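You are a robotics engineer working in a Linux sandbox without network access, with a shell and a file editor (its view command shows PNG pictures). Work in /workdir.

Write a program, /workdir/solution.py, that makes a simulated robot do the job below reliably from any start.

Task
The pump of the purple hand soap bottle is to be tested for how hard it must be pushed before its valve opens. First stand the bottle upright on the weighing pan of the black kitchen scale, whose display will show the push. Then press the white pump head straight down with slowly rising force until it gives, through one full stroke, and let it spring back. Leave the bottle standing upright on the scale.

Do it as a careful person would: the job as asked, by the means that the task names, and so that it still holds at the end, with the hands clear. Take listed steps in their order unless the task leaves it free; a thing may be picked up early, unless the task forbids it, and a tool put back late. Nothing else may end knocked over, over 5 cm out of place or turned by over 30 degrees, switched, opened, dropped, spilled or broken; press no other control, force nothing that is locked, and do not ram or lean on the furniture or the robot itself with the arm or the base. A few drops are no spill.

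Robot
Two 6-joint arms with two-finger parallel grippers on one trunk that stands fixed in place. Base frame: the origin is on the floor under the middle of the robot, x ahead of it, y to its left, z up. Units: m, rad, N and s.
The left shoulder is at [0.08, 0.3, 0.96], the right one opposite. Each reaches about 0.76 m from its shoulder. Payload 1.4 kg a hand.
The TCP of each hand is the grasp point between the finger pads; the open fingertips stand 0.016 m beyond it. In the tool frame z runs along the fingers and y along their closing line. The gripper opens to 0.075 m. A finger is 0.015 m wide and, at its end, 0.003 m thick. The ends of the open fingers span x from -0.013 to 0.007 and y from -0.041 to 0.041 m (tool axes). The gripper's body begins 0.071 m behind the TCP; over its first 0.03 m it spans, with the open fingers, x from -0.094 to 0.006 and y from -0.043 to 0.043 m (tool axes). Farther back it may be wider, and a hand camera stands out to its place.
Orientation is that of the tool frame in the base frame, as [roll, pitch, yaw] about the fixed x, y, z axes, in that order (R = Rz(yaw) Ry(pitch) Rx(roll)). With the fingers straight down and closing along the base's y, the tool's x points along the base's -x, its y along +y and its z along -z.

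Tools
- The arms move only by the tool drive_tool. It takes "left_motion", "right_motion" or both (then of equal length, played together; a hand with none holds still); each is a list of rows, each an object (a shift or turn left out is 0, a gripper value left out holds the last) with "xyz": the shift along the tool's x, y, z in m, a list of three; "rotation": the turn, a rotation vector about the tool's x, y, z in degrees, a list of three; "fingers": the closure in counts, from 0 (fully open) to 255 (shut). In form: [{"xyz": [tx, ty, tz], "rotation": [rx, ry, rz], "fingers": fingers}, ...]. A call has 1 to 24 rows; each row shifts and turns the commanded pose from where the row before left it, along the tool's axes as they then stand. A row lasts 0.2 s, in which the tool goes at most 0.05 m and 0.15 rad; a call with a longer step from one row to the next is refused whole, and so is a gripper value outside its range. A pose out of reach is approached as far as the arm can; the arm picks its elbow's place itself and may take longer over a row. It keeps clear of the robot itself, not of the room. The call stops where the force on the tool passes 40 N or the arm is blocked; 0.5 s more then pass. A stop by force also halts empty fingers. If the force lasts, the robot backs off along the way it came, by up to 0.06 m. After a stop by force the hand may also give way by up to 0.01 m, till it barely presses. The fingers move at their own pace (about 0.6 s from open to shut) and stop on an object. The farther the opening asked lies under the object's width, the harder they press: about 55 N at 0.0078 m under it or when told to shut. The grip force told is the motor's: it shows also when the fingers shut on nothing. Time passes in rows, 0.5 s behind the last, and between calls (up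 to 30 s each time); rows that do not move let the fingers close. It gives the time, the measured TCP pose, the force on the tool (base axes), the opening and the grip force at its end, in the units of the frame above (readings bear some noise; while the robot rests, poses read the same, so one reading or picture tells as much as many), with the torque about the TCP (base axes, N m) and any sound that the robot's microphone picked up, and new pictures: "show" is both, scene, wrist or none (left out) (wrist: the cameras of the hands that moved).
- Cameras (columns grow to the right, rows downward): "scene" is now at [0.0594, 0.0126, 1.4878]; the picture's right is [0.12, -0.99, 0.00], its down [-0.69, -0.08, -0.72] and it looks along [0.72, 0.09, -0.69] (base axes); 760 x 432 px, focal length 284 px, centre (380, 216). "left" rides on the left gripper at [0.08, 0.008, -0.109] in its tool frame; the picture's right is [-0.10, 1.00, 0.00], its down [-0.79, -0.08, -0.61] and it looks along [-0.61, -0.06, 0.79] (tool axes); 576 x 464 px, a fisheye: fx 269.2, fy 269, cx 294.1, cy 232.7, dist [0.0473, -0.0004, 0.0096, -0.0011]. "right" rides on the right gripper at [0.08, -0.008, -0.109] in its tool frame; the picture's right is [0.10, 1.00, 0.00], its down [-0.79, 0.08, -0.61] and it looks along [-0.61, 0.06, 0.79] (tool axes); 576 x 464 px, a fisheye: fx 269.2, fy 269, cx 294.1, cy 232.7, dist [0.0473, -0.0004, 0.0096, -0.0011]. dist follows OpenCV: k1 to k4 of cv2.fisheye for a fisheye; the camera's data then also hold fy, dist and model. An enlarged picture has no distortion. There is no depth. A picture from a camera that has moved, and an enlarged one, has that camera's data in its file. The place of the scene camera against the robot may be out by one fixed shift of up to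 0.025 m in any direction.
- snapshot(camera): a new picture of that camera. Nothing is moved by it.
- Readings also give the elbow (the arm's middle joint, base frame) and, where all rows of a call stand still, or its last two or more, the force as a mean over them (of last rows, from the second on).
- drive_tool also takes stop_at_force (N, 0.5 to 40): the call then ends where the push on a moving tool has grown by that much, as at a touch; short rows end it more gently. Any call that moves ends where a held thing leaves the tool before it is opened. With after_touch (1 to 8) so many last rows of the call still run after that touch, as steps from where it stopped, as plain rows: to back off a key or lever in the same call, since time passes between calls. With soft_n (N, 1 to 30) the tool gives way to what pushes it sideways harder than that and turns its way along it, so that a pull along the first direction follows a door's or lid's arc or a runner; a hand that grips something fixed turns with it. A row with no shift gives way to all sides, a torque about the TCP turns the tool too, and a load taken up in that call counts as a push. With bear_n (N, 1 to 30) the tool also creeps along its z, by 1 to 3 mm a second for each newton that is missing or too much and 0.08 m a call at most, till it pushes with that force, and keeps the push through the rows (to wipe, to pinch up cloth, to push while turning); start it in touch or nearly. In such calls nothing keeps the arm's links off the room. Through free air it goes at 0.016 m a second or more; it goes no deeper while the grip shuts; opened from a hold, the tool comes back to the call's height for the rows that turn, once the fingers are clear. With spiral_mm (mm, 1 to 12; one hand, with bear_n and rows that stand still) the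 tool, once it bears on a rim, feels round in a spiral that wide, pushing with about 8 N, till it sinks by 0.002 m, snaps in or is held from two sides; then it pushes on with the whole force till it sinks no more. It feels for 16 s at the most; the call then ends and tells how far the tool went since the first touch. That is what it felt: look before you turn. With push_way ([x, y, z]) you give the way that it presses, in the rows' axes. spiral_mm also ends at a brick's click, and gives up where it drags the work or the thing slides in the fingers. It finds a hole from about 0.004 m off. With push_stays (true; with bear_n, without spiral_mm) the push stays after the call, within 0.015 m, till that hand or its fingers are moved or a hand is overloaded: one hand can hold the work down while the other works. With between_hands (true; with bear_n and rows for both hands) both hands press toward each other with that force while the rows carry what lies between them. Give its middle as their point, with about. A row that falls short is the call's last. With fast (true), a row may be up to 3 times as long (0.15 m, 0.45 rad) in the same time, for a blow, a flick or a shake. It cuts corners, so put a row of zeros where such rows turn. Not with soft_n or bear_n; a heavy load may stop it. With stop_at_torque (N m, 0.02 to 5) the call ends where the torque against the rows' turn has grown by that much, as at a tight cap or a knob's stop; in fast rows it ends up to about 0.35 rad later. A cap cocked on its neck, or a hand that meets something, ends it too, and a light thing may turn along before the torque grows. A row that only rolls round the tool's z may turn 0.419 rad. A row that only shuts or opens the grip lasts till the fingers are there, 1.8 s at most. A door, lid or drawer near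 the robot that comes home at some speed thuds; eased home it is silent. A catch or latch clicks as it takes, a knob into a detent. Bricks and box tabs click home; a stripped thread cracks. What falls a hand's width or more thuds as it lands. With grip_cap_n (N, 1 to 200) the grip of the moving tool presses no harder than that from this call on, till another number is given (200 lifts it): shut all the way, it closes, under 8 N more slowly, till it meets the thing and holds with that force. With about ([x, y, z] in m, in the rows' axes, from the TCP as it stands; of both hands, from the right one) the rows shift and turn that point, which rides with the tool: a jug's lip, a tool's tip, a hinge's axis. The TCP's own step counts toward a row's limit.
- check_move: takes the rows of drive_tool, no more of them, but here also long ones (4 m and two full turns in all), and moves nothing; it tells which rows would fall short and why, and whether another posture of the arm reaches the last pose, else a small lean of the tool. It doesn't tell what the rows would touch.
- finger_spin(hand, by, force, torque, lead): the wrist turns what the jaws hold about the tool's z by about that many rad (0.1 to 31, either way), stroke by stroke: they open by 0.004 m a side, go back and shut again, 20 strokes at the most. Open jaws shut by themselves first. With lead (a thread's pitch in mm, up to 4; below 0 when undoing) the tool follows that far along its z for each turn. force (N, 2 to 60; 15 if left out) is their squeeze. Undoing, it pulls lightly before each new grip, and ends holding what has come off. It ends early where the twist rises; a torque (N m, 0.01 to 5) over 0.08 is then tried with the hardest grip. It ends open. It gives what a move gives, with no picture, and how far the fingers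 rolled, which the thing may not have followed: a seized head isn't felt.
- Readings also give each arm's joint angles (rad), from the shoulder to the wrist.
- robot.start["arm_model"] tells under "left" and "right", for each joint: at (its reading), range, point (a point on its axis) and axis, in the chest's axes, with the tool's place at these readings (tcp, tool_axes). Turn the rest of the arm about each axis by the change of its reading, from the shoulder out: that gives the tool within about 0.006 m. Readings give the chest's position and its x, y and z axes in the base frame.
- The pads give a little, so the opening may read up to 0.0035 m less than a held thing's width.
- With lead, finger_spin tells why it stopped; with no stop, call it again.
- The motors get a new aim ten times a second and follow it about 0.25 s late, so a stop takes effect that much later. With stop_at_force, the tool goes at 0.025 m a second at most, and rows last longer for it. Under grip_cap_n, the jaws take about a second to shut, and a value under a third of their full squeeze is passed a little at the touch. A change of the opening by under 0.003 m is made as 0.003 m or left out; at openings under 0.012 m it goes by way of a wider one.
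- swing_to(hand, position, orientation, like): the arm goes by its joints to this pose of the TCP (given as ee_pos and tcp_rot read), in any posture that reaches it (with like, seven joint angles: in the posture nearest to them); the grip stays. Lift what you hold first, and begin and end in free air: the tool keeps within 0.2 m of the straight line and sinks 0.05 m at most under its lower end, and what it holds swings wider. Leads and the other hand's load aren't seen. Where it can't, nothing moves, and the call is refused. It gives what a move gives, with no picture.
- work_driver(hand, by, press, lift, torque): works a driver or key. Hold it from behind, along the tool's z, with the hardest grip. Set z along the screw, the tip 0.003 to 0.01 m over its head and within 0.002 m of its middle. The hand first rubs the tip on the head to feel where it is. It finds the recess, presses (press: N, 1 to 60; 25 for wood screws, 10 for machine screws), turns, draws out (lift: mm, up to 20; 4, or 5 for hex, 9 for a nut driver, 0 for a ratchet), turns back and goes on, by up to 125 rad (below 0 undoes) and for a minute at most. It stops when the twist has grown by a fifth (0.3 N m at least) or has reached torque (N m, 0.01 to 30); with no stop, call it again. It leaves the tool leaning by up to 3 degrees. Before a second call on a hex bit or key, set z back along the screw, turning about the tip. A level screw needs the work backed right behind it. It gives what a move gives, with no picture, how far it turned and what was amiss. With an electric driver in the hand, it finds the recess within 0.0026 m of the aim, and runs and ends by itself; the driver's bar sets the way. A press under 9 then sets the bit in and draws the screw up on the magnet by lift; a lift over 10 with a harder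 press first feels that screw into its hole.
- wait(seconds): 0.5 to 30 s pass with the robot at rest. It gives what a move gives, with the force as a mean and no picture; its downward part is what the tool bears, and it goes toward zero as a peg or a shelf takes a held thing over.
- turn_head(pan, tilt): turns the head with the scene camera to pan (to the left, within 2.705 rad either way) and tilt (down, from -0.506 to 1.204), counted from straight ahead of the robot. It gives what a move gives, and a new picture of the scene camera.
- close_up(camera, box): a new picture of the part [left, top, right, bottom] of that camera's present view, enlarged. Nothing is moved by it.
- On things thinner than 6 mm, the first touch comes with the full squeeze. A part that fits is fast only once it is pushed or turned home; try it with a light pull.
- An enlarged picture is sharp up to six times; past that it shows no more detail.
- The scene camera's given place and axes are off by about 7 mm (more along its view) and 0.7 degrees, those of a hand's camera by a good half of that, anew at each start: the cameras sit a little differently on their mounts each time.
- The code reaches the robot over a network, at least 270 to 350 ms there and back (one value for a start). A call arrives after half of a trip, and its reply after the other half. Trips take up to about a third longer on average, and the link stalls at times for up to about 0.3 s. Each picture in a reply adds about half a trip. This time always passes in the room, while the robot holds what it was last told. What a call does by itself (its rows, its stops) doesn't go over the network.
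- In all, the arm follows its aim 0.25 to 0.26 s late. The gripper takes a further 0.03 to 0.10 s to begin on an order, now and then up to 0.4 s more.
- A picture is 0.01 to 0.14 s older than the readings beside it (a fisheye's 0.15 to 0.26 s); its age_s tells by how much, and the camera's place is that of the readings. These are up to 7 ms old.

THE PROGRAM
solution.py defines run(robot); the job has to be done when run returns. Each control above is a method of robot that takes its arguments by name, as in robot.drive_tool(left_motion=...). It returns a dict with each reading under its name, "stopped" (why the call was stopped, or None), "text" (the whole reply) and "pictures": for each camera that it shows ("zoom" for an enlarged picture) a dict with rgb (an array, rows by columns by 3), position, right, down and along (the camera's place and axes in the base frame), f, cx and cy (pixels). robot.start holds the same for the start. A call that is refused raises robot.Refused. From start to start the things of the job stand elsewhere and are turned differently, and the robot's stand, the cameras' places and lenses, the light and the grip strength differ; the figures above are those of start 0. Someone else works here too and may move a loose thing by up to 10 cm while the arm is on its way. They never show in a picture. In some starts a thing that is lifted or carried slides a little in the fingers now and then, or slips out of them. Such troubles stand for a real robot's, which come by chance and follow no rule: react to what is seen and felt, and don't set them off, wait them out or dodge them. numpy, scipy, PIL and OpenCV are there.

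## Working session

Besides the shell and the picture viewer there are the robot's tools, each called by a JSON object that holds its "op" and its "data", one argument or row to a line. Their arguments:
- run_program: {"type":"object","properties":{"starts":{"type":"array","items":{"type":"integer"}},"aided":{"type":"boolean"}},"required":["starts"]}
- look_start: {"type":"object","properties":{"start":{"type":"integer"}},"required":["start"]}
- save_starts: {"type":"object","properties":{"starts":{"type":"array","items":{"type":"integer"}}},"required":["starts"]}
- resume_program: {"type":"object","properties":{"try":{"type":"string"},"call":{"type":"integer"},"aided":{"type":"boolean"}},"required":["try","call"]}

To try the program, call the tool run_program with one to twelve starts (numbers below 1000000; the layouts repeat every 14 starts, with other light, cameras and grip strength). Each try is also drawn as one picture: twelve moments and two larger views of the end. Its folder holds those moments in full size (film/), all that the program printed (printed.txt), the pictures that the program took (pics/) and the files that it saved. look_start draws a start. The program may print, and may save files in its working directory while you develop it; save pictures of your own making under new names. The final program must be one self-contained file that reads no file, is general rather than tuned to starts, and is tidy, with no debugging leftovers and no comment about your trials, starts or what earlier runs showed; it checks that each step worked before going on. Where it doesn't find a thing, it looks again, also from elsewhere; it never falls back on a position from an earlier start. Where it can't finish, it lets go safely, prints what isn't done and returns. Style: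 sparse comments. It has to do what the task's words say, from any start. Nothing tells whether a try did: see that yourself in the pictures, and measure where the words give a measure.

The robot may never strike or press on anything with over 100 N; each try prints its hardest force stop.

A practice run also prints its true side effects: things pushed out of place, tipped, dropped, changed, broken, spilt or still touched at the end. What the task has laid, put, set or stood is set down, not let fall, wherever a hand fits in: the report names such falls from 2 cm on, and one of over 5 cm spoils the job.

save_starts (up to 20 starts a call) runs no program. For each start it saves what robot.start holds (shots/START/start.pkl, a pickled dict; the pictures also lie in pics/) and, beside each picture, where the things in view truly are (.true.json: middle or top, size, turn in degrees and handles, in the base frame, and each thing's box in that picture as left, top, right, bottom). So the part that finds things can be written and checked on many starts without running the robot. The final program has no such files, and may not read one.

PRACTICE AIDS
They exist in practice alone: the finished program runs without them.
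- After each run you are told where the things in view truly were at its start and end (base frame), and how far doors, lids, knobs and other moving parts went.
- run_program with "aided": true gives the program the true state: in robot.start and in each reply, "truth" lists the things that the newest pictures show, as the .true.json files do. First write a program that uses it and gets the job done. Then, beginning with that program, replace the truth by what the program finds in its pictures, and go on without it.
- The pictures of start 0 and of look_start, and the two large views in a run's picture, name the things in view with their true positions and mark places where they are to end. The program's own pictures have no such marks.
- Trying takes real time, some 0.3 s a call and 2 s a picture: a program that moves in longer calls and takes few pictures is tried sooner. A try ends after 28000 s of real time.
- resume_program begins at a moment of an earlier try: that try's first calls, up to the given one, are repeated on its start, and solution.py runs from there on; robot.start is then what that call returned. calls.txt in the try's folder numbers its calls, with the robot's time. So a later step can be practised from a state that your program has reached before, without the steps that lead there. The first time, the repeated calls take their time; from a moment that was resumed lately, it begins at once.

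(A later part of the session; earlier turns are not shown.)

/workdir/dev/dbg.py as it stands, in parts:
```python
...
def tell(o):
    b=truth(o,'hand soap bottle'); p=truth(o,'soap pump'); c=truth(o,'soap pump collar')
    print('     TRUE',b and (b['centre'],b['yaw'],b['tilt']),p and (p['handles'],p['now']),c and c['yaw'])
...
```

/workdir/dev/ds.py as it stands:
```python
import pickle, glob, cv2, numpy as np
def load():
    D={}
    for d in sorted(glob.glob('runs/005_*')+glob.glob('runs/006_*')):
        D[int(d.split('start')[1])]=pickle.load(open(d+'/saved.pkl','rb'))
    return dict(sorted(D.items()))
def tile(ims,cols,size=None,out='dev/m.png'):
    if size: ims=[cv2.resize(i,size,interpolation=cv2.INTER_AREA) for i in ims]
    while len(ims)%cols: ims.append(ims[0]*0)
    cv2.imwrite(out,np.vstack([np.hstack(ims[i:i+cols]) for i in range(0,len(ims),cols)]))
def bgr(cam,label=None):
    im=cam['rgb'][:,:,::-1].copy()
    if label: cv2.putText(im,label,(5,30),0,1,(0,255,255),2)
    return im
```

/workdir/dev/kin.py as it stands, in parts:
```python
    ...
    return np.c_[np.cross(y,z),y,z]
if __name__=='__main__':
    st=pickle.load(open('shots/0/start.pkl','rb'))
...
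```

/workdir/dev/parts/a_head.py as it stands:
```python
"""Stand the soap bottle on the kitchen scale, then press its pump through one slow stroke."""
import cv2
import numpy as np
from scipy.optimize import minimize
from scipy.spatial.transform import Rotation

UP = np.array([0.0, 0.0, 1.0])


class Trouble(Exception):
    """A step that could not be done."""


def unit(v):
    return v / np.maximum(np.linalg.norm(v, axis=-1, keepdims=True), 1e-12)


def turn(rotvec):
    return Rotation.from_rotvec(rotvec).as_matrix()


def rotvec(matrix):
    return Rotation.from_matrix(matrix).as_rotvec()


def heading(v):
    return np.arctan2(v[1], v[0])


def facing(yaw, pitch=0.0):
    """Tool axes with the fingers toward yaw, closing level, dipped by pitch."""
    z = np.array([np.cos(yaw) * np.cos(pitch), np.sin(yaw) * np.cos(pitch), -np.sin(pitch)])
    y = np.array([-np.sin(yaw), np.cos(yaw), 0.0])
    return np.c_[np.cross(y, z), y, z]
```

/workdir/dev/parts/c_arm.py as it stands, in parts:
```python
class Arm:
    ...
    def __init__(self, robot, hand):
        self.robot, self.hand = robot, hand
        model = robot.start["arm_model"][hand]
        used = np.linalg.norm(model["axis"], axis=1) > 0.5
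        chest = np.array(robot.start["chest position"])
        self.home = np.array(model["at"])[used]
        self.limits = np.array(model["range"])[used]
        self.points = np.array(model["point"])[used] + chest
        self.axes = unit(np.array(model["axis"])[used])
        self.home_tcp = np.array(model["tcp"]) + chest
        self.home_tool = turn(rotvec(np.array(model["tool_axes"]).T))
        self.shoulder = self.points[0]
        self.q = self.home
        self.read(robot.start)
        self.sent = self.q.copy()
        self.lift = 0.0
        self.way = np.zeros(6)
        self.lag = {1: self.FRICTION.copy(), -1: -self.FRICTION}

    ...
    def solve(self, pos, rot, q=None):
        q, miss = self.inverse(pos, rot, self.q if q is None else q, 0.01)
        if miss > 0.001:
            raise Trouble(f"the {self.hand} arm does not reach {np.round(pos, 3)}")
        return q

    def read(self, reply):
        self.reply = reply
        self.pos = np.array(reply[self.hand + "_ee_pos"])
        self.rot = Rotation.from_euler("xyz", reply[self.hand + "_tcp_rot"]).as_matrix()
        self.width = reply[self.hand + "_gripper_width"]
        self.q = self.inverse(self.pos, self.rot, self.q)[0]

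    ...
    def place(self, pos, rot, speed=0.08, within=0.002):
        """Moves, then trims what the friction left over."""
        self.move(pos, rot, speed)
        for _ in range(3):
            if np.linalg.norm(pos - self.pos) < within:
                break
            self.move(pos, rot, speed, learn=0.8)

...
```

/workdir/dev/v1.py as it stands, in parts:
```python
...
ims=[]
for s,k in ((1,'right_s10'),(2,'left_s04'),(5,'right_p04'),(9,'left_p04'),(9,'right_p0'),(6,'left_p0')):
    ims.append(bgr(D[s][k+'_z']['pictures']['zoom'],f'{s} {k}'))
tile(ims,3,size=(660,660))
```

View /workdir/dev/m.png

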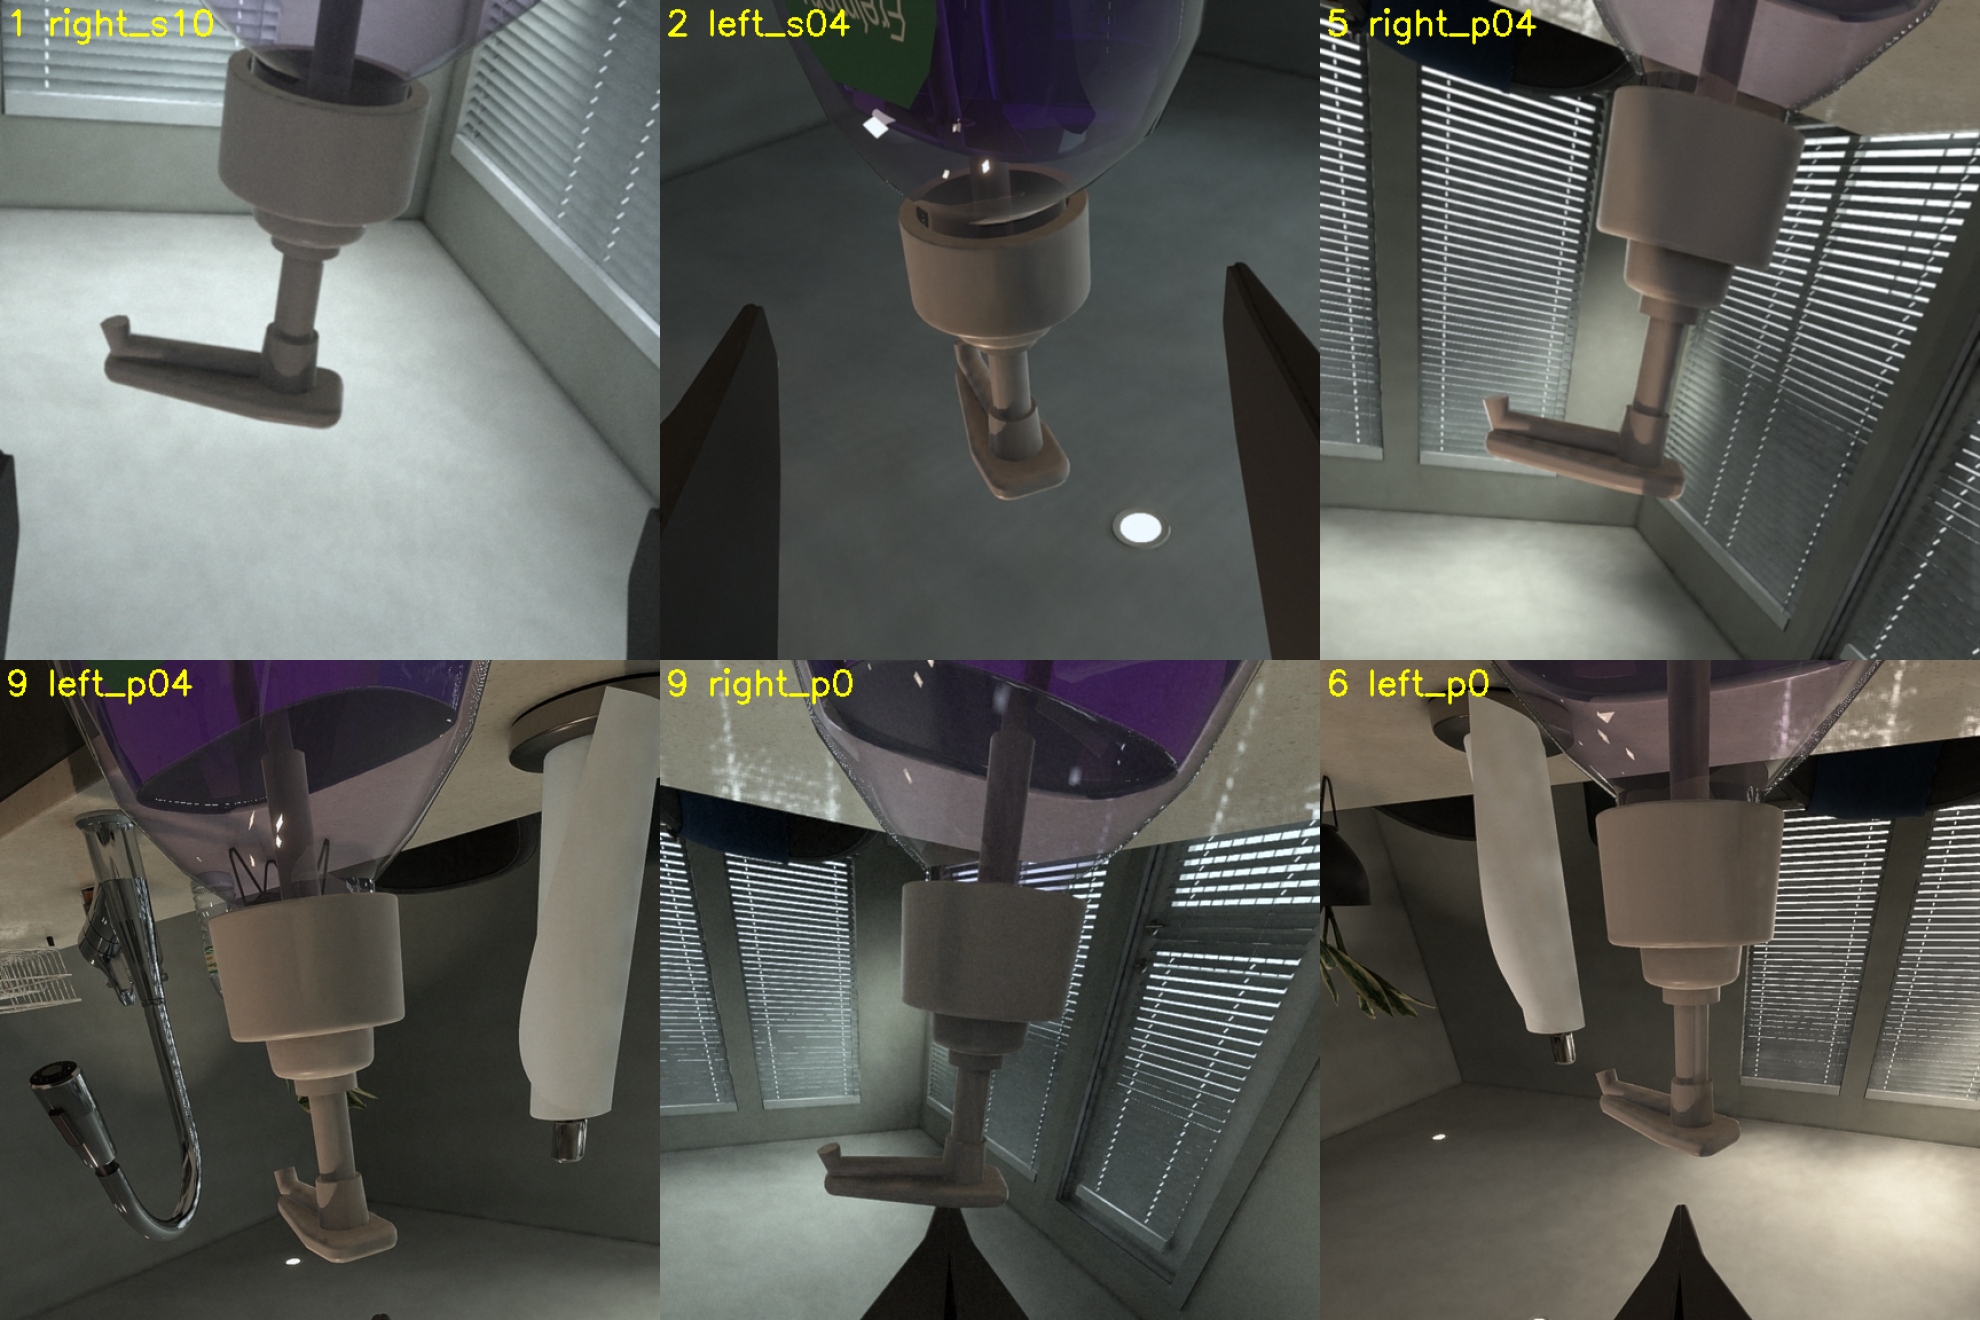

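```bash
cd /workdir && cat > dev/parts/b_vision.py <<'E'
class View:
    """A picture with the place and the lens of its camera."""

    def __init__(self, rgb, origin, axes, focal, centre, dist=None):
        self.rgb, self.origin, self.axes = rgb, np.array(origin), np.array(axes)
        self.focal, self.centre, self.dist = np.array(focal), np.array(centre), dist

    @classmethod
    def of(cls, picture):
        return cls(picture["rgb"], picture["position"], [picture[k] for k in ("right", "down", "along")],
                   (picture["f"], picture.get("fy", picture["f"])), (picture["cx"], picture["cy"]),
                   picture["dist"] if picture.get("model") == "fisheye" else None)

    def bent(self, angle):
        return angle * np.polyval(np.r_[self.dist[::-1], 1.0], angle ** 2)

    def project(self, points):
        d = (points - self.origin) @ self.axes.T
        if self.dist is None:
            return self.centre + self.focal * d[..., :2] / np.maximum(d[..., 2:], 1e-4)
        angle = np.arctan2(np.linalg.norm(d[..., :2], axis=-1, keepdims=True), d[..., 2:])
        return self.centre + self.focal * unit(d[..., :2]) * self.bent(angle)

    def rays(self, pixels):
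        d = (pixels - self.centre) / self.focal
        if self.dist is None:
            return unit(np.concatenate([d, np.ones_like(d[..., :1])], -1)) @ self.axes
        angles = np.linspace(0, 1.6, 200)
        angle = np.interp(np.linalg.norm(d, axis=-1, keepdims=True), self.bent(angles), angles)
        return np.concatenate([unit(d) * np.sin(angle), np.cos(angle)], -1) @ self.axes

    def on_level(self, pixels, height):
        rays = self.rays(pixels)
        return self.origin + rays * (height - self.origin[2]) / rays[..., 2:]

    def pixel_size(self, point):
        return np.linalg.norm(point - self.origin) / self.focal[0]

    def resampled(self, point, half, step, axes=None):
        """The surroundings of a point as an upright camera sees them, in pixels of that size."""
        if axes is None:
            along = unit(point - self.origin)
            right = unit(np.cross(along, UP))
            axes = np.array([right, np.cross(along, right), along])
        d, count = axes @ (point - self.origin), int(half / step)
        new = View(None, self.origin, axes, (d[2] / step,) * 2, count - d[:2] / step)
        grid = np.dstack(np.meshgrid(*[np.arange(2.0 * count + 1)] * 2))
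        source = self.project(self.origin + new.rays(grid)).astype(np.float32)
        shrink = np.linalg.norm(source[count, count + 1] - source[count, count])
        rgb = cv2.GaussianBlur(self.rgb.astype(np.float32), (0, 0), max(0.45 * shrink, 0.3))
        new.rgb = cv2.remap(rgb, source, None, cv2.INTER_LINEAR, borderValue=(np.nan,) * 3)
        return new

    def edges(self, blur):
        """Gradients of brightness and hue in units of their noise: rows, columns, channel, direction."""
        red, green, blue = np.moveaxis(np.log(self.rgb + 12.0), 2, 0)
        bands = cv2.GaussianBlur(np.dstack([red + green + blue, red - green, blue - green]), (0, 0), blur)
        grad = np.stack(np.gradient(bands, axis=(1, 0)), -1)
        noise = np.nanpercentile(np.linalg.norm(grad, axis=-1), 35, axis=(0, 1))
        return np.nan_to_num(grad / (noise[:, None] + 1e-4)).astype(np.float32)


def sample(image, pixels):
    image = image.reshape(*image.shape[:2], -1)
    return np.stack([cv2.remap(np.ascontiguousarray(image[..., k]), pixels.astype(np.float32), None, cv2.INTER_LINEAR)
                     for k in range(image.shape[2])], -1)


def orientations(view, blur=1.0):
    """For each pixel, the doubled angle of its edge, as long as the edge is clear."""
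    gx, gy = np.moveaxis(view.edges(0.8), -1, 0)
    field = np.dstack([(gx * gx - gy * gy).sum(2), 2 * (gx * gy).sum(2)])
    return cv2.GaussianBlur(field / ((gx * gx + gy * gy).sum(2)[..., None] + 30.0), (0, 0), blur)


def doubled(normals):
    return np.stack([normals[..., 0] ** 2 - normals[..., 1] ** 2, 2 * normals[..., 0] * normals[..., 1]], -1)


def drum(radius, low, high):
    angles = np.arange(24) * np.pi / 12
    return np.array([[radius * np.cos(a), radius * np.sin(a), z] for z in (low, high) for a in angles])


class Pose:
    """Where a thing stands, and how well its outline agrees with a picture."""

    def __init__(self, pos, rot, stroke=0.0, score=0.0):
        self.pos, self.rot, self.stroke, self.score = pos, rot, stroke, score

    def stepped(self, step):
        return Pose(self.pos + step[:3], turn(step[3:6]) @ self.rot, self.stroke + step[6])

    def carry(self, points):
        """Model points (x, y, z, share of the stroke) in the base frame."""
        return self.pos + (points[..., :3] - self.stroke * points[..., 3:] * UP) @ self.rot.T


class Shape:
    """A thing made of convex parts, to be found by its outline."""

    def __init__(self, fixed, sliding=(), spacing=0.001, floor=-np.inf):
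        self.parts = [np.c_[part, np.full(len(part), share)]
                      for share, parts in enumerate((fixed, sliding)) for part in parts]
        self.spacing, self.floor = spacing, floor

    def outline(self, view, pose):
        """Points of the outline in the model, with their pixels and outward normals."""
        hulls = []
        for part in self.parts:
            pixels = view.project(pose.carry(part))
            order = cv2.convexHull(pixels.astype(np.float32), returnPoints=False)[:, 0]
            order = np.r_[order, order[0]]
            sides = np.diff(pixels[order], axis=0)
            hulls.append((part[order], pixels[order], unit(sides[:, ::-1] * [1, -1]), np.linalg.norm(sides, axis=1)))
        found = []
        for own, (corners, pixels, normals, lengths) in enumerate(hulls):
            ends = np.r_[0, np.cumsum(lengths)]
            marks = np.arange(0.5, ends[-1], self.spacing / view.pixel_size(pose.pos))
            points = np.array([np.interp(marks, ends, column) for column in corners.T]).T
            seen = view.project(pose.carry(points))
            free = points[:, 2] > self.floor
            for other, (_, rim, outward, _) in enumerate(hulls):
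                if other != own:
                    free &= (seen @ outward.T - (rim[:-1] * outward).sum(1)).max(1) > 0.3
            found.append((points[free], seen[free], normals[np.searchsorted(ends, marks) - 1][free]))
        return [np.concatenate(column) for column in zip(*found)]

    def agreement(self, view, field, pose):
        _, pixels, normals = self.outline(view, pose)
        return float((sample(field, pixels[None])[0] * doubled(normals)).sum(1).mean())

    def search(self, view, field, pose):
        """Slides the outline over the picture and gives the best place."""
        _, pixels, normals = self.outline(view, pose)
        corner = np.floor(pixels.min(0))
        cols, rows = np.round(pixels - corner).astype(int).T
        template = np.zeros((rows.max() + 1, cols.max() + 1, 2), np.float32)
        np.add.at(template, (rows, cols), doubled(normals) / len(normals))
        _, score, _, at = cv2.minMaxLoc(cv2.matchTemplate(field, template, cv2.TM_CCORR))
        shift = (at - corner) * ((pose.pos - view.origin) @ view.axes[2]) / view.focal
        return Pose(pose.pos + shift @ view.axes[:2], pose.rot, pose.stroke, score)

    def refine(self, view, grad, pose, slack, reaches=(6, 4, 3, 2, 2)):
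        """Draws the outline onto the nearest edges; slack is how far each unknown may give."""
        total = np.zeros(7)
        for reach in reaches:
            points, pixels, normals = self.outline(view, pose)
            offsets = np.arange(-reach - 1, reach + 1.01, 0.25)
            lines = pixels[:, None] + offsets[:, None] * normals[:, None]
            across = sample(grad, lines).reshape(len(points), -1, 3, 2) @ normals[:, None, :, None]
            strength = np.linalg.norm(across[..., 0], axis=-1)
            peaks = (strength >= np.roll(strength, 1, 1)) & (strength > np.roll(strength, -1, 1))
            peaks[:, [0, -1]] = False
            best = (peaks * np.sqrt(strength) * np.exp(-(offsets / reach) ** 2)).argmax(1)
            power = (peaks * strength)[np.arange(len(best)), best] ** 2
            miss, clear = offsets[best], power / (power + 16.0)
            jac = np.array([((view.project(pose.stepped(1e-5 * e).carry(points)) - pixels) * normals).sum(1) / 1e-5
                            for e in np.eye(7)]).T
            step = np.zeros(7)
            for _ in range(5):
                weight = 0.3 * clear / (1 + ((miss - jac @ step) / (0.3 * reach)) ** 2)
                step = np.linalg.solve(jac.T @ (weight[:, None] * jac) + np.diag(slack ** -2.0),
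                                       jac.T @ (weight * miss) - total / slack ** 2)
            pose, total = pose.stepped(step), total + step
        pose.score = float((clear * np.exp(-(miss - jac @ step) ** 2)).mean())
        return pose


E
cat > dev/vlib.py <<'E'
import sys; sys.path.insert(0,'dev')
exec(open('dev/parts/a_head.py').read()); exec(open('dev/parts/b_vision.py').read())
from ds import load, tile, bgr
np.set_printoptions(precision=4,suppress=True,linewidth=200)
def truth(o,name):
    for t in o.get('truth',[]):
        if t['name']==name: return t
def draw(view,shape,pose,label='',up=2,gain=True):
    im=np.nan_to_num(view.rgb)
    if gain: im=im*min(3,150/np.percentile(im,80))
    im=cv2.resize(np.clip(im,0,255).astype(np.uint8)[:,:,::-1],None,fx=up,fy=up,interpolation=cv2.INTER_CUBIC)
    if pose is not None:
        _,px,n=shape.outline(view,pose)
        for p in (px+0.5)*up-0.5: cv2.circle(im,tuple(np.round(p*16).astype(int)),12,(0,255,0),-1,cv2.LINE_AA,4)
    cv2.putText(im,label,(5,22),0,0.7,(0,255,255),2)
    return im
E
cat > dev/v2.py <<'E'
exec(open('dev/vlib.py').read())
import pickle,time
P=dict(c0=-11,c1=11,r1=10,z1=18,r2=6.2,z2=21,rs=4,rk=5,zk=40,zh0=49.5,zh1=55,xb=-10,wb=7,xm=6,wm=9.5,xt=36,wt=3,zt1=52,rt=2.3,zt=47,xs=34,zs=42)
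def model(P):
    p={k:v/1000 for k,v in P.items()}
    neck=[drum(0.0175,p['c0'],p['c1']),drum(p['r1'],p['c1'],p['z1']),drum(p['r2'],p['z1'],p['z2']),drum(p['rs'],p['z2'],p['zk'])]
    sock=drum(p['rk'],p['zk'],p['zh0'])
    head=np.array([[x,s*w,z] for x,w,top in ((p['xb'],p['wb'],p['zh1']),(p['xm'],p['wm'],p['zh1']),(p['xt'],p['wt'],p['zt1'])) for s in (1,-1) for z in (p['zh0'],top)])
    tube=drum(p['rt'],0,p['xs'])[:,::-1]+[0,0,p['zt']]
    spout=drum(p['rt'],p['zs'],p['zt'])+[p['xs'],0,0]
    return Shape(neck,[sock,head,tube,spout],floor=p['c0']+1e-4), Shape(neck,[sock],floor=p['c0']+1e-4)
PUMP,NECK=model(P)
def find(view,guess,half=0.085):
    v=view.resampled(guess+0.02*UP,half,0.0007); field=orientations(v)
    along=v.axes[2]; d=np.linalg.norm(guess-v.origin)
    c=[NECK.search(v,field,Pose(v.origin+(guess-v.origin)*s,turn(along*r))) for s in np.exp(np.arange(-4,5)*0.06) for r in np.radians(np.arange(-12,13,4))]
    c.sort(key=lambda p:-p.score); best=c[0]
    v=view.resampled(best.pos+0.02*UP,0.055,0.00035); field=orientations(v,2.0); grad=v.edges(1.0)
    slack=np.array([.02,.02,.02,.08,.08,.3,1e-6])
    b=NECK.refine(v,grad,best,slack)
    ys=[Pose(b.pos,b.rot@turn(UP*a)) for a in np.radians(np.arange(0,360,8))]
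    y=max(ys,key=lambda p:PUMP.agreement(v,field,p))
    return v,PUMP.refine(v,grad,y,slack,(8,6,4,3,2,2)),best.score
if __name__=='__main__':
    D=load(); ims=[]
    for s,k in ((1,'right_s10'),(2,'left_s04'),(5,'right_p04'),(9,'left_p04'),(9,'right_p0'),(6,'left_p0')):
        view=View.of(D[s][k+'_z']['pictures']['zoom']); b=np.array(truth(D[s]['scene'],'hand soap bottle')['centre']); b[2]=0.914+0.159
        t=time.time(); v,p,sc=find(view,b); print(s,k,(p.pos-b)*1000,np.degrees(rotvec(p.rot)),sc,p.score,time.time()-t)
        ims.append(draw(v,PUMP,p,f'{s} {k}'))
    tile(ims,3)
E
python3 dev/v2.py
```

```text
1 right_s10 [  5.1936  -3.9413 -17.6489] [  2.3282   3.2043 -75.1817] 0.6747843027114868 0.5661862012671681 0.4273817539215088
2 left_s04 [ 5.5206 -2.3047  5.0478] [ -1.0058  -2.1475 -69.25  ] 0.6099698543548584 0.7609046509653687 0.4164290428161621
5 right_p04 [ 3.2814  8.4631 -6.9788] [  1.2726   5.2721 -77.7671] 0.5794966816902161 0.5418532333331961 0.40161657333374023
9 left_p04 [-8.3658  1.3049 11.4211] [ -1.6733  -4.8651 -70.8276] 0.5061362981796265 0.6290443858771545 0.4269273281097412
9 right_p0 [-6.9535 -1.3874  6.7826] [ -0.14     1.038  -81.9816] 0.5088467597961426 0.45084311805796723 0.4326508045196533
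6 left_p0 [ 5.4443  6.6468 -2.8341] [  4.665    0.404  -70.0908] 0.5831596851348877 0.5842079787817439 0.43713951110839844
```

View /workdir/dev/m.png

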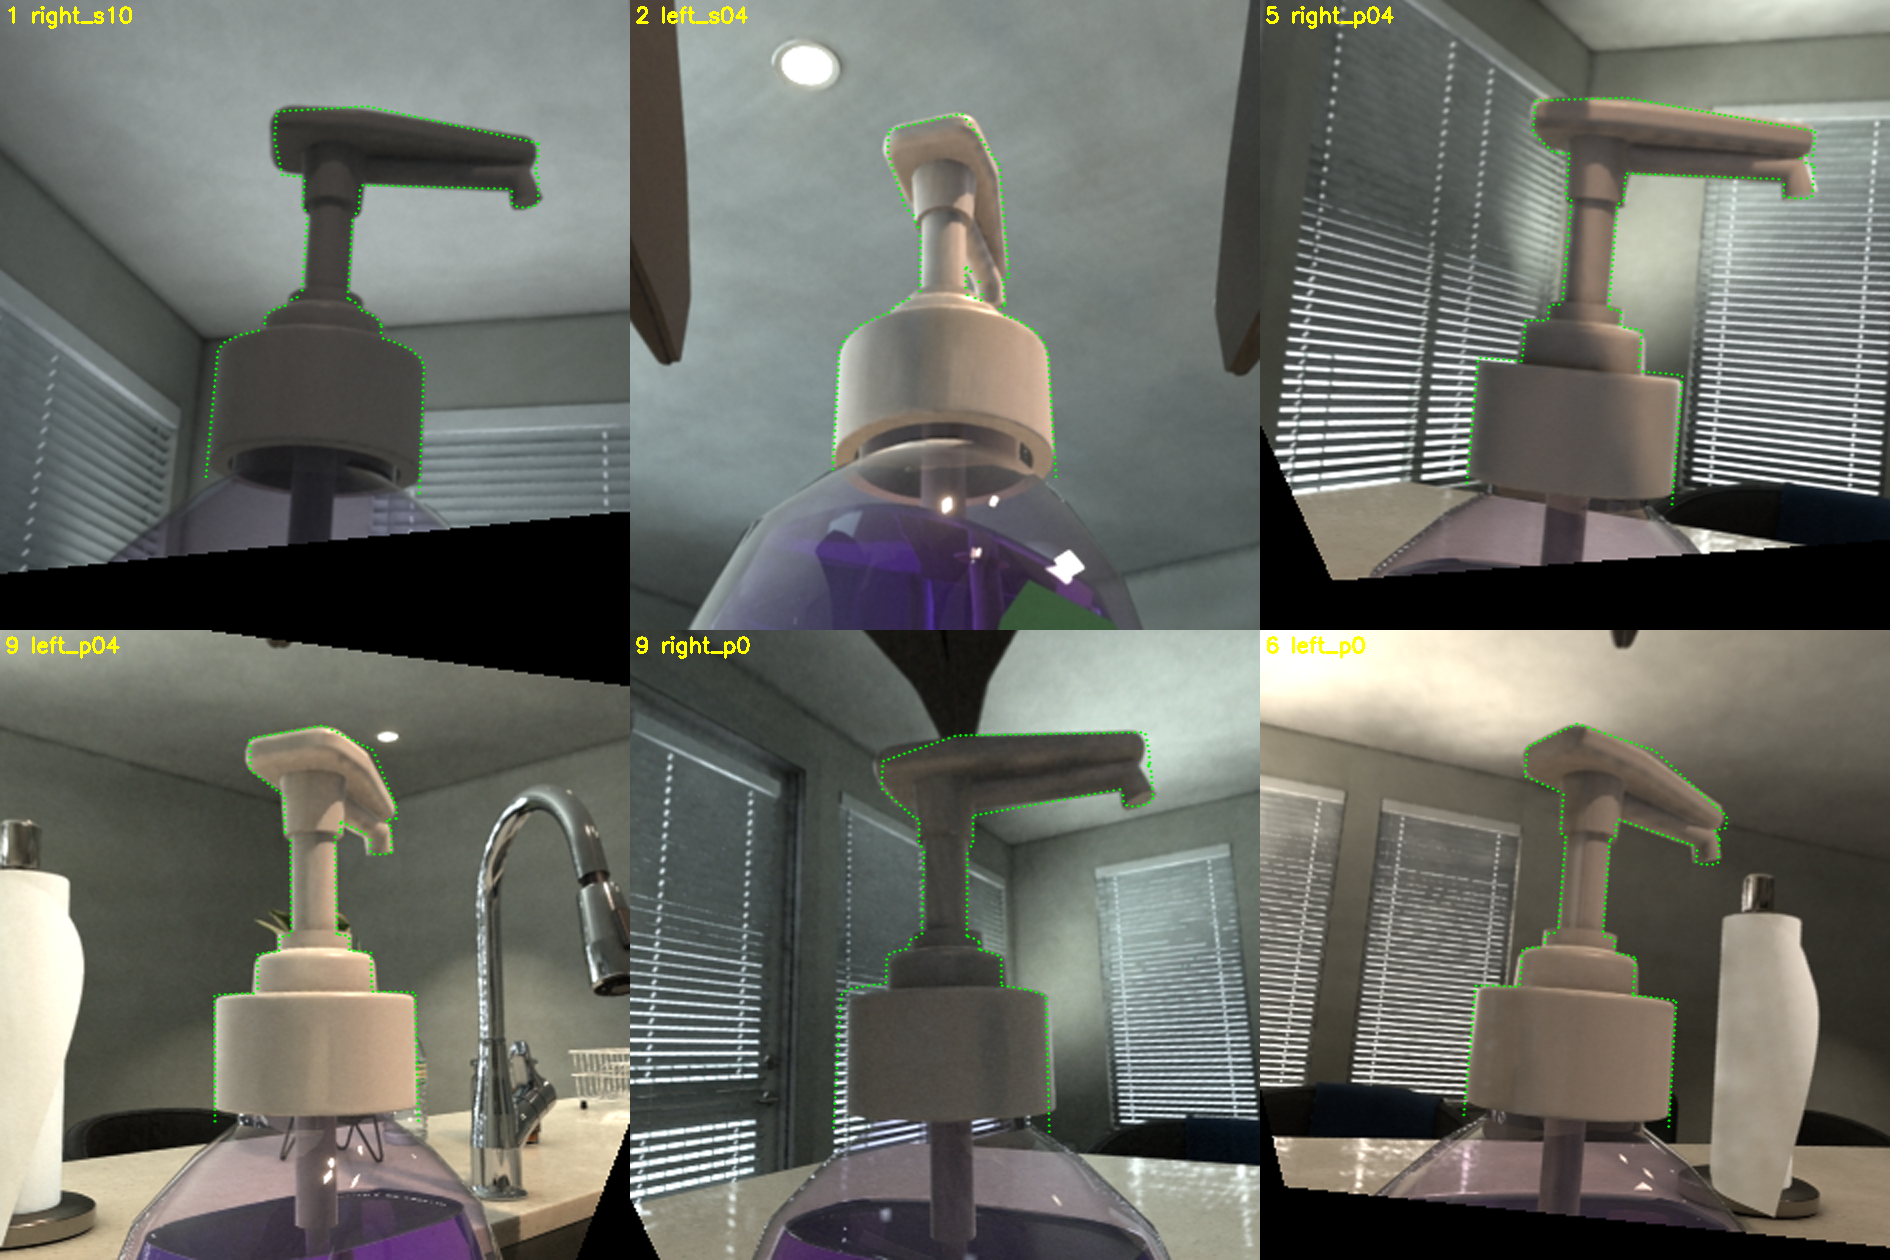

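```bash
cd /workdir && sed -i 's/self.stroke \* points\[..., 3:\] \* UP/self.stroke * points[..., 3:4] * UP/' dev/parts/b_vision.py && cat > dev/v3.py <<'E'
exec(open('dev/v2.py').read().replace("__name__=='__main__'","0"))
D=load(); fits=[]
for s,d in D.items():
    b=np.array(truth(d['scene'],'hand soap bottle')['centre']); b[2]=0.914+0.159
    for k in d:
        if not k.endswith('_z'): continue
        view=View.of(d[k]['pictures']['zoom'])
        try: v,p,sc=find(view,b)
        except Exception as e: print(s,k,e); continue
        print(s,k,((p.pos-b)*1000).round(1),np.degrees(Rotation.from_matrix(p.rot).as_euler('zyx')).round(1),round(sc,2),round(p.score,2))
        fits.append((s,k,p.pos,p.rot,sc,p.score))
pickle.dump(fits,open('dev/fits.pkl','wb'))
E
python3 dev/v3.py
```

```text
1 left_s20_z [-4.6 -9.8 12. ] [-71.1  -3.1  -1.9] 0.55 0.62
1 left_s10_z [ 0.4 -6.2 11. ] [-70.8  -3.1  -2.1] 0.59 0.65
1 right_s20_z [  8.4  -1.5 -20.4] [-76.1  -0.5   3.9] 0.63 0.53
1 right_s10_z [  5.2  -3.9 -17.6] [-75.2   1.    3.5] 0.67 0.57
1 right_s04_z [  6.2  -3.9 -14. ] [-72.5   0.4   3.6] 0.72 0.61
1 right_p04_z [ -0.4   0.5 -13.5] [-87.5   5.8   1.9] 0.49 0.51
1 right_p0_z [  2.8  -0.1 -12.5] [-85.    2.6   3.1] 0.52 0.51
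2 left_s20_z [6.1 9.8 1.2] [-68.7   0.4  -0.9] 0.6 0.59
2 left_s10_z [7.3 0.5 4.8] [-68.6  -1.8  -2.2] 0.62 0.65
2 left_s04_z [ 5.5 -2.3  5. ] [-69.3  -1.1  -1.9] 0.61 0.76
2 left_p04_z [ 6.5 -1.3  5.8] [-68.8  -1.   -1.6] 0.55 0.63
2 left_p0_z [ 4.4 -3.1  5.5] [-68.9  -1.1  -1.7] 0.56 0.67
2 right_s20_z [2.  6.4 0.1] [-73.3  -1.5   1.5] 0.7 0.6
2 right_s10_z [2.7 6.  3.8] [-73.7  -1.6   1.8] 0.75 0.57
2 right_s04_z [3.  8.  4.1] [-71.8  -2.    2.3] 0.75 0.59
2 right_p04_z [1.6 8.3 3.6] [-81.1  -1.4   2.1] 0.58 0.49
2 right_p0_z [3.2 7.1 3. ] [-80.4  -0.8   1.5] 0.59 0.59
3 left_s20_z [-1.4 -9.3  6.5] [-69.7  -1.5  -2.9] 0.64 0.6
3 left_s10_z [ 1.1 -4.4  5.5] [-71.1  -2.5  -3.2] 0.65 0.65
3 left_s04_z [ 4.9 -4.1  7.3] [-71.9  -2.1  -3.1] 0.68 0.62
3 left_p04_z [ 0.2 -4.6  5.6] [-72.1  -0.3  -2.2] 0.54 0.59
3 left_p0_z [-4.3 -3.1  3.3] [-74.1   3.3  -3.5] 0.62 0.49
3 right_s20_z [-14.   -7.4  34.5] [39.7 -5.5  3.5] 0.6 0.5
3 right_s10_z [-13.7  -5.   27.3] [-5.6 -2.9  1.4] 0.67 0.43
3 right_s04_z [-12.9  -1.8  25.9] [-77.5  -3.9   3.1] 0.62 0.54
3 right_p04_z [-6.4 -3.9 23.7] [-81.1  -4.5   2.9] 0.51 0.5
3 right_p0_z [-6.9 -2.  20.6] [-72.6  -3.2   1.6] 0.53 0.56
4 left_s20_z [ 83.6 -38.8  -6.1] [164.4  -0.2  -5.7] 0.5 0.42
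4 left_s10_z [-17.7  -3.8  39.2] [-71.7  -4.4  -7.3] 0.59 0.52
4 left_s04_z [-20.   -1.9  30.7] [-66.3  -2.8  -5.3] 0.61 0.52
4 left_p04_z [-18.3  -9.2  30.7] [-71.8  -4.3  -6.6] 0.53 0.51
4 left_p0_z [-18.   -8.4  27.1] [-71.8  -4.2  -6.7] 0.52 0.58
4 right_s20_z [ 2.   0.4 -8.8] [-73.5  -1.    0.4] 0.67 0.62
4 right_s10_z [ 3.8 -1.9 -7.1] [-71.9  -1.2   0.2] 0.7 0.58
4 right_s04_z [ 4.4 -3.5 -7.2] [-75.8   0.7  -1. ] 0.7 0.62
4 right_p04_z [ 4.1 -2.6 -5.5] [-80.3  -0.9  -0.1] 0.53 0.5
4 right_p0_z [ 5.1 -4.8 -5.9] [-80.2  -0.6  -0.3] 0.54 0.55
5 left_s20_z [10.1 -1.7 -3.4] [-71.3  -0.5  -1.1] 0.67 0.6
5 left_s10_z [12.6 -0.7 -0.5] [-69.2  -0.7  -1.3] 0.67 0.64
5 left_s04_z [18.9 -1.2  3.8] [-69.4  -1.2  -2.6] 0.67 0.6
5 left_p04_z [12.9  3.5  1.4] [-71.7   0.3  -0.1] 0.54 0.62
5 left_p0_z [15.4  3.7  2.4] [-71.6  -0.3  -0.6] 0.54 0.62
5 right_s20_z [  8.7   8.6 -13.7] [-73.    1.1   5. ] 0.68 0.59
5 right_s10_z [ 9.9  5.8 -9.9] [-71.8   1.3   5.1] 0.71 0.59
5 right_s04_z [10.   3.8 -7.5] [-71.1   1.5   5.1] 0.74 0.59
5 right_p04_z [ 3.3  8.5 -7. ] [-77.9   3.1   4. ] 0.58 0.54
5 right_p0_z [ 4.4  7.3 -5.8] [-74.5   1.7   4.7] 0.56 0.56
6 left_s20_z [ 3.4  3.9 -8.4] [-69.4  -2.    4.4] 0.64 0.6
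6 left_s10_z [ 4.5  2.8 -5.6] [-68.6  -3.3   3.6] 0.64 0.63
6 left_s04_z [ 6.7  1.6 -3.3] [-68.7  -3.3   3.3] 0.65 0.64
6 left_p04_z [ 5.6  8.5 -3.9] [-70.   -1.8   4.2] 0.57 0.58
6 left_p0_z [ 5.4  6.6 -2.8] [-70.1  -2.2   3.8] 0.58 0.58
6 right_s20_z [-7.4 -1.1 14.2] [-74.1   0.4   6. ] 0.6 0.62
6 right_s10_z [-7.4 -0.8 11.7] [-76.    1.8   4.4] 0.62 0.58
6 right_s04_z [-5.5 -2.1 10.4] [-74.1   1.7   4.9] 0.62 0.6
6 right_p04_z [-6.5  3.4 11.8] [-76.2   1.1   5.4] 0.47 0.54
6 right_p0_z [-4.8  3.9 11. ] [-76.9  -0.2   6.1] 0.51 0.55
7 left_s20_z [10.2  6.1  1.2] [-67.9  -3.5  -0.1] 0.59 0.56
7 left_s10_z [5.8 1.8 2. ] [-65.6  -3.1   0.7] 0.56 0.59
7 right_s20_z [ 8.3 -2.7 -5.3] [-75.1  -1.5   3.2] 0.65 0.56
7 right_s10_z [ 6.4 -0.1 -3.8] [-74.2  -1.1   3.3] 0.72 0.6
7 right_s04_z [ 5.6  1.6 -2.1] [-79.1   1.4   2.5] 0.73 0.6
7 right_p04_z [ 1.3  5.1 -2.5] [-87.9   1.5   2.8] 0.57 0.56
7 right_p0_z [ 2.3  7.2 -1.4] [-80.7  -0.3   3.2] 0.59 0.54
8 left_s20_z [-21.6  -0.1  41.9] [-46.   -5.3  -3.2] 0.53 0.47
8 left_s10_z [-21.    0.8  34.5] [-69.4  -5.9  -4.4] 0.56 0.57
8 left_s04_z [-19.9   0.8  30.5] [-71.1  -4.   -1.7] 0.58 0.66
8 left_p04_z [-11.8  -1.5  32.6] [-71.3  -6.   -4.2] 0.5 0.55
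8 right_s20_z [-6.7 -4.6 21.9] [-81.7  -3.6  -0.6] 0.67 0.54
8 right_s10_z [-7.8 -5.5 17.7] [-72.1  -5.7  -0.1] 0.71 0.63
8 right_s04_z [-9.7 -4.9 14.7] [-75.6  -3.3  -0.8] 0.72 0.63
8 right_p04_z [-6.5 -7.1 14. ] [-71.9  -5.2  -0.5] 0.55 0.56
8 right_p0_z [-5.4 -7.  12.8] [-71.8  -5.8  -0.2] 0.56 0.53
9 left_s20_z [-11.2   6.1  17.9] [-70.2  -3.3  -4.1] 0.62 0.63
9 left_s10_z [-11.3   3.2  13.3] [-71.   -2.9  -3.9] 0.63 0.65
9 left_s04_z [-11.6   3.3  10. ] [-69.3  -3.1  -4.3] 0.59 0.66
9 left_p04_z [-8.4  1.3 11.4] [-71.   -2.8  -3.9] 0.51 0.63
9 left_p0_z [-11.9   4.7   7.7] [-71.6   0.5  -2.1] 0.57 0.59
9 right_s20_z [-10.   -1.8  14.1] [-74.   -3.8   0.5] 0.63 0.57
9 right_s10_z [-8.7 -0.2 10.6] [-71.2  -4.3   0.5] 0.65 0.59
9 right_s04_z [-8.2  0.8  7.9] [-76.5   0.8  -0.9] 0.67 0.54
9 right_p04_z [-4.7 -1.1  8.2] [-84.   -3.5   0.6] 0.53 0.56
9 right_p0_z [-7.  -1.4  6.8] [-82.    0.8   0.5] 0.51 0.45
10 left_s20_z [  2.   -0.7 -12.5] [-69.9  -0.4  -0.1] 0.66 0.57
10 left_s10_z [ 2.9 -1.9 -9.5] [-69.9  -0.5  -0.3] 0.67 0.63
10 left_s04_z [ 5.9 -5.4 -5.7] [-70.   -1.1  -0.9] 0.68 0.59
10 left_p04_z [ 1.5 -0.6 -7. ] [-71.3   0.8   0.3] 0.62 0.54
10 left_p0_z [ 2.4  0.3 -6.4] [-70.6   0.    0.5] 0.61 0.64
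10 right_s20_z [ 15.4   2.6 -21.5] [-75.8   1.4   0.1] 0.7 0.56
10 right_s10_z [ 17.5   1.8 -14.4] [-72.5   0.9  -0.3] 0.73 0.63
10 right_s04_z [ 18.5   1.  -10.1] [-72.1   1.2   0.2] 0.73 0.57
10 right_p04_z [14.7  0.2 -9.3] [-77.    1.8  -0.2] 0.6 0.57
10 right_p0_z [14.9 -1.6 -7.2] [-78.6   0.4   0. ] 0.62 0.57
11 left_s20_z [-7.8 -3.8 26.6] [-71.9  -1.2  -3.4] 0.57 0.58
11 left_s10_z [-6.8 -5.1 22.8] [-70.   -2.5  -5.1] 0.57 0.6
11 left_s04_z [-3.4 -7.5 24.2] [-65.7  -0.7  -2.6] 0.6 0.6
11 left_p04_z [-4.9 -7.7 21.4] [-72.   -2.1  -4.9] 0.51 0.58
11 left_p0_z [-3.9 -6.7 19.8] [-69.1  -2.4  -5. ] 0.47 0.63
11 right_s20_z [ -0.6   2.8 -17.9] [-74.    0.4   1.5] 0.66 0.52
11 right_s10_z [  1.2   0.8 -14.3] [-73.    0.2   1.3] 0.69 0.57
11 right_s04_z [  2.7   0.2 -12.1] [-71.6  -0.2   1.9] 0.7 0.58
11 right_p04_z [ -2.    1.3 -12.3] [-85.7   3.9   0.2] 0.53 0.56
11 right_p0_z [ -0.    0.  -11.3] [-82.4   1.2   0.9] 0.54 0.51
12 left_s20_z [ 21.7   6.6 -26.7] [-69.4  -1.    2.5] 0.56 0.53
12 left_s10_z [ 21.4   2.5 -19.6] [-69.8  -1.1   2.8] 0.58 0.64
12 right_s20_z [ 5.2 -0.7 10. ] [-74.6  -3.4   3.6] 0.67 0.59
12 right_s10_z [2.5 3.4 6.7] [-80.7  -0.5   3.4] 0.72 0.58
12 right_s04_z [2.7 7.  6.3] [-79.3  -0.6   3.7] 0.72 0.61
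12 right_p04_z [ 2.6 10.8  6.5] [-79.7  -2.    3.6] 0.56 0.54
12 right_p0_z [ 3.6 13.4  5.7] [-80.3  -3.2   4.4] 0.57 0.51
13 left_s20_z [2.8 4.5 6. ] [-68.8  -1.2  -3.1] 0.64 0.59
13 left_s10_z [0.1 1.9 7. ] [-68.9  -1.   -3.3] 0.61 0.62
13 right_s20_z [ 3.8  3.8 22.5] [-71.   -4.9   3.3] 0.69 0.58
13 right_s10_z [ 4.   0.5 18.3] [-72.   -4.3   3.4] 0.74 0.63
13 right_s04_z [ 2.7 -0.1 15.7] [-76.3  -1.8   3. ] 0.74 0.6
13 right_p04_z [ 5.9  3.6 16.5] [-83.2  -4.2   3.6] 0.58 0.55
13 right_p0_z [ 6.5  2.9 14.9] [-72.1  -5.1   3.5] 0.59 0.54
14 left_s20_z [ 9.4  3.8 -4.9] [-68.7  -1.8  -0.8] 0.6 0.61
14 left_s10_z [ 7.6  0.3 -3.2] [-67.9  -2.1  -0.8] 0.6 0.64
14 left_s04_z [ 4.7 -5.  -1.3] [-69.4  -1.5  -0.7] 0.58 0.69
14 left_p04_z [ 4.4 -1.8 -0.5] [-69.3  -1.1  -0.1] 0.5 0.56
14 left_p0_z [ 4.  -3.6  0.2] [-66.9  -1.4  -0.6] 0.58 0.58
14 right_s20_z [ 5.6 -7.4  3.9] [-78.   -2.5  -0.3] 0.62 0.56
14 right_s10_z [ 3.9 -2.4  3.8] [-76.2  -2.7   0.4] 0.69 0.61
14 right_s04_z [2.7 0.9 4.2] [-73.2  -2.7  -0. ] 0.73 0.61
14 right_p04_z [ 2.7 -3.2  3.4] [-86.8  -1.3  -0.3] 0.53 0.54
14 right_p0_z [3.8 0.5 3.9] [-75.9  -4.    0.4] 0.55 0.54
```

```bash
cd /workdir && cat > dev/v4.py <<'E'
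exec(open('dev/v2.py').read().replace("__name__=='__main__'","0"))
D=load(); fits=pickle.load(open('dev/fits.pkl','rb'))
P=dict(c0=-10,c1=10.5,r1=10,z1=18,r2=6.2,z2=21,rs=4,rk=5,zk=40,zh0=49.5,zh1=55,xb=-10,wb=7,xm=6,wm=9.5,xt=36,wt=3,zt1=52,zt0=49.5,rt=2.3,zt=47,za=47,xs=34,zs=42,xs2=34.5,rp=2,zb1=55,e=1.0)
def parts(P):
    p={k:v/1000 for k,v in P.items()}; e=p['e']
    neck=[np.r_[drum(0.0175,p['c0'],p['c1']-0.0007),drum(0.0168,p['c1'],p['c1'])[:24]],np.r_[drum(p['r1'],p['c1'],p['z1']-0.0007),drum(p['r1']-0.0007,p['z1'],p['z1'])[:24]],drum(p['r2'],p['z1'],p['z2']),drum(p['rs'],p['z2'],p['zk'])]
    sock=drum(p['rk'],p['zk'],p['zh0']+0.001)
    ball=e*unit(np.array([[x,y,z] for x in (-1,0,1) for y in (-1,0,1) for z in (-1,0,1) if x or y or z],float))
    core=np.array([[x,s*(w-e),z] for x,w,lo,top in ((p['xb']+e,p['wb'],p['zh0'],p['zb1']),(p['xm'],p['wm'],p['zh0'],p['zh1']),(p['xt']-e,p['wt'],p['zt0'],p['zt1'])) for s in (1,-1) for z in (lo+e,top-e)])
    head=(core[:,None]+ball).reshape(-1,3)
    d=drum(p['rt'],0,p['xs'])[:,::-1]; tube=d+np.c_[np.zeros((48,2)),np.repeat([p['za'],p['zt']],24)]
    spout=drum(p['rp'],p['zs'],p['zt'])+np.c_[np.repeat([p['xs2'],p['xs']-p['rp']],24),np.zeros((48,2))]
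    return neck,[sock,head,tube,spout]
keys=[k for k in P if k!='c0']
def build(P):
    n,s=parts(P); sh=Shape(n,s,floor=P['c0']/1000+1e-4)
    for k in keys:
        Q=dict(P); Q[k]+=0.01; n2,s2=parts(Q)
        sh.parts=[np.c_[a,(c-a[:,:3])/0.01] for a,c in zip(sh.parts,n2+s2)]
    return sh
data=[]
for s,k,pos,rot,sc,score in fits:
    yaw=np.degrees(Rotation.from_matrix(rot).as_euler('zyx'))[0]
    if score<0.5 or abs(yaw+70)>20 or 's20' in k: continue
    v=View.of(D[s][k]['pictures']['zoom']).resampled(pos+0.02*UP,0.05,0.00025)
    data.append([s,k,v,v.edges(1.2),Pose(pos,rot)])
print(len(data))
for it in range(9):
    sh=build(P); H=np.zeros((len(keys),)*2); g=np.zeros(len(keys)); sc=[]; yaws=[]
    for item in data:
        s,k,view,grad,pose=item; reach=5 if it<4 else 3
        points,pixels,normals=sh.outline(view,pose)
        offsets=np.arange(-reach-1,reach+1.01,0.25)
        lines=pixels[:,None]+offsets[:,None]*normals[:,None]
        across=sample(grad,lines).reshape(len(points),-1,3,2)@normals[:,None,:,None]
        st=np.linalg.norm(across[...,0],axis=-1)
        peaks=(st>=np.roll(st,1,1))&(st>np.roll(st,-1,1)); peaks[:,[0,-1]]=False
        best=(peaks*np.sqrt(st)*np.exp(-(offsets/reach)**2)).argmax(1)
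        power=(peaks*st)[np.arange(len(best)),best]**2; miss,clear=offsets[best],power/(power+16)
        J=np.array([((view.project(pose.stepped(1e-5*e).carry(points))-pixels)*normals).sum(1)/1e-5 for e in np.eye(7)[:6]]).T
        K=np.array([((view.project(pose.carry(points)+0.01*points[:,4+3*i:7+3*i]@pose.rot.T)-pixels)*normals).sum(1)/0.01 for i in range(len(keys))]).T
        # yaw prior
        yaw=np.arctan2(pose.rot[1,0],pose.rot[0,0]); yaws.append(np.degrees(yaw))
        J=np.r_[J,[[0,0,0,0,0,1/0.02]]]; K=np.r_[K,np.zeros((1,len(keys)))]; miss=np.r_[miss,(np.radians(-70)-yaw)/0.02]
        w=np.r_[clear/(1+(miss[:-1]/(0.3*reach))**2),1.0]
        A=np.linalg.inv(J.T@(w[:,None]*J)+np.diag([1,1,1,100,100,1]))
        B=J.T@(w[:,None]*K); a=J.T@(w*miss)
        H+=K.T@(w[:,None]*K)-B.T@A@B; g+=K.T@(w*miss)-B.T@A@a
        item.append((A,B,a)); sc.append((clear*np.exp(-miss[:-1]**2)).mean())
    dk=np.linalg.solve(H+np.eye(len(keys))*20,g)
    for item in data:
        A,B,a=item.pop(); item[4]=item[4].stepped(np.r_[A@(a-B@dk),0])
    for k,d in zip(keys,dk): P[k]+=d
    sh0=P['zh1']-55
    for k in P:
        if k[0]=='z' or k=='c1': P[k]-=sh0
    for item in data: item[4]=Pose(item[4].pos+item[4].rot[:,2]*sh0/1000,item[4].rot)
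    print(it,round(np.mean(sc),3),np.mean(yaws).round(1),np.std(yaws).round(1))
print({k:round(float(v),2) for k,v in P.items()})
sh=build(P)
tile([draw(v,sh,p,f'{s} {k}',gain=True)[80:720,80:720] for s,k,v,g,p in data[1::15][:6]],3)
E
python3 dev/v4.py
```

```text
94
0 0.403 -73.7 5.1
1 0.53 -71.7 2.7
2 0.62 -70.7 1.9
3 0.658 -70.2 1.5
4 0.68 -69.9 1.3
5 0.689 -69.8 1.3
6 0.69 -69.8 1.2
7 0.692 -69.8 1.2
8 0.689 -69.8 1.2
{'c0': -10.0, 'c1': 9.76, 'r1': 10.56, 'z1': 16.75, 'r2': 6.48, 'z2': 20.73, 'rs': 3.94, 'rk': 5.26, 'zk': 38.64, 'zh0': 48.57, 'zh1': 55.0, 'xb': -11.8, 'wb': 9.02, 'xm': 3.35, 'wm': 9.85, 'xt': 36.39, 'wt': 4.07, 'zt1': 55.23, 'zt0': 48.85, 'rt': 2.24, 'zt': 47.18, 'za': 46.4, 'xs': 35.39, 'zs': 43.13, 'xs2': 34.75, 'rp': 2.61, 'zb1': 55.05, 'e': 3.15}
```

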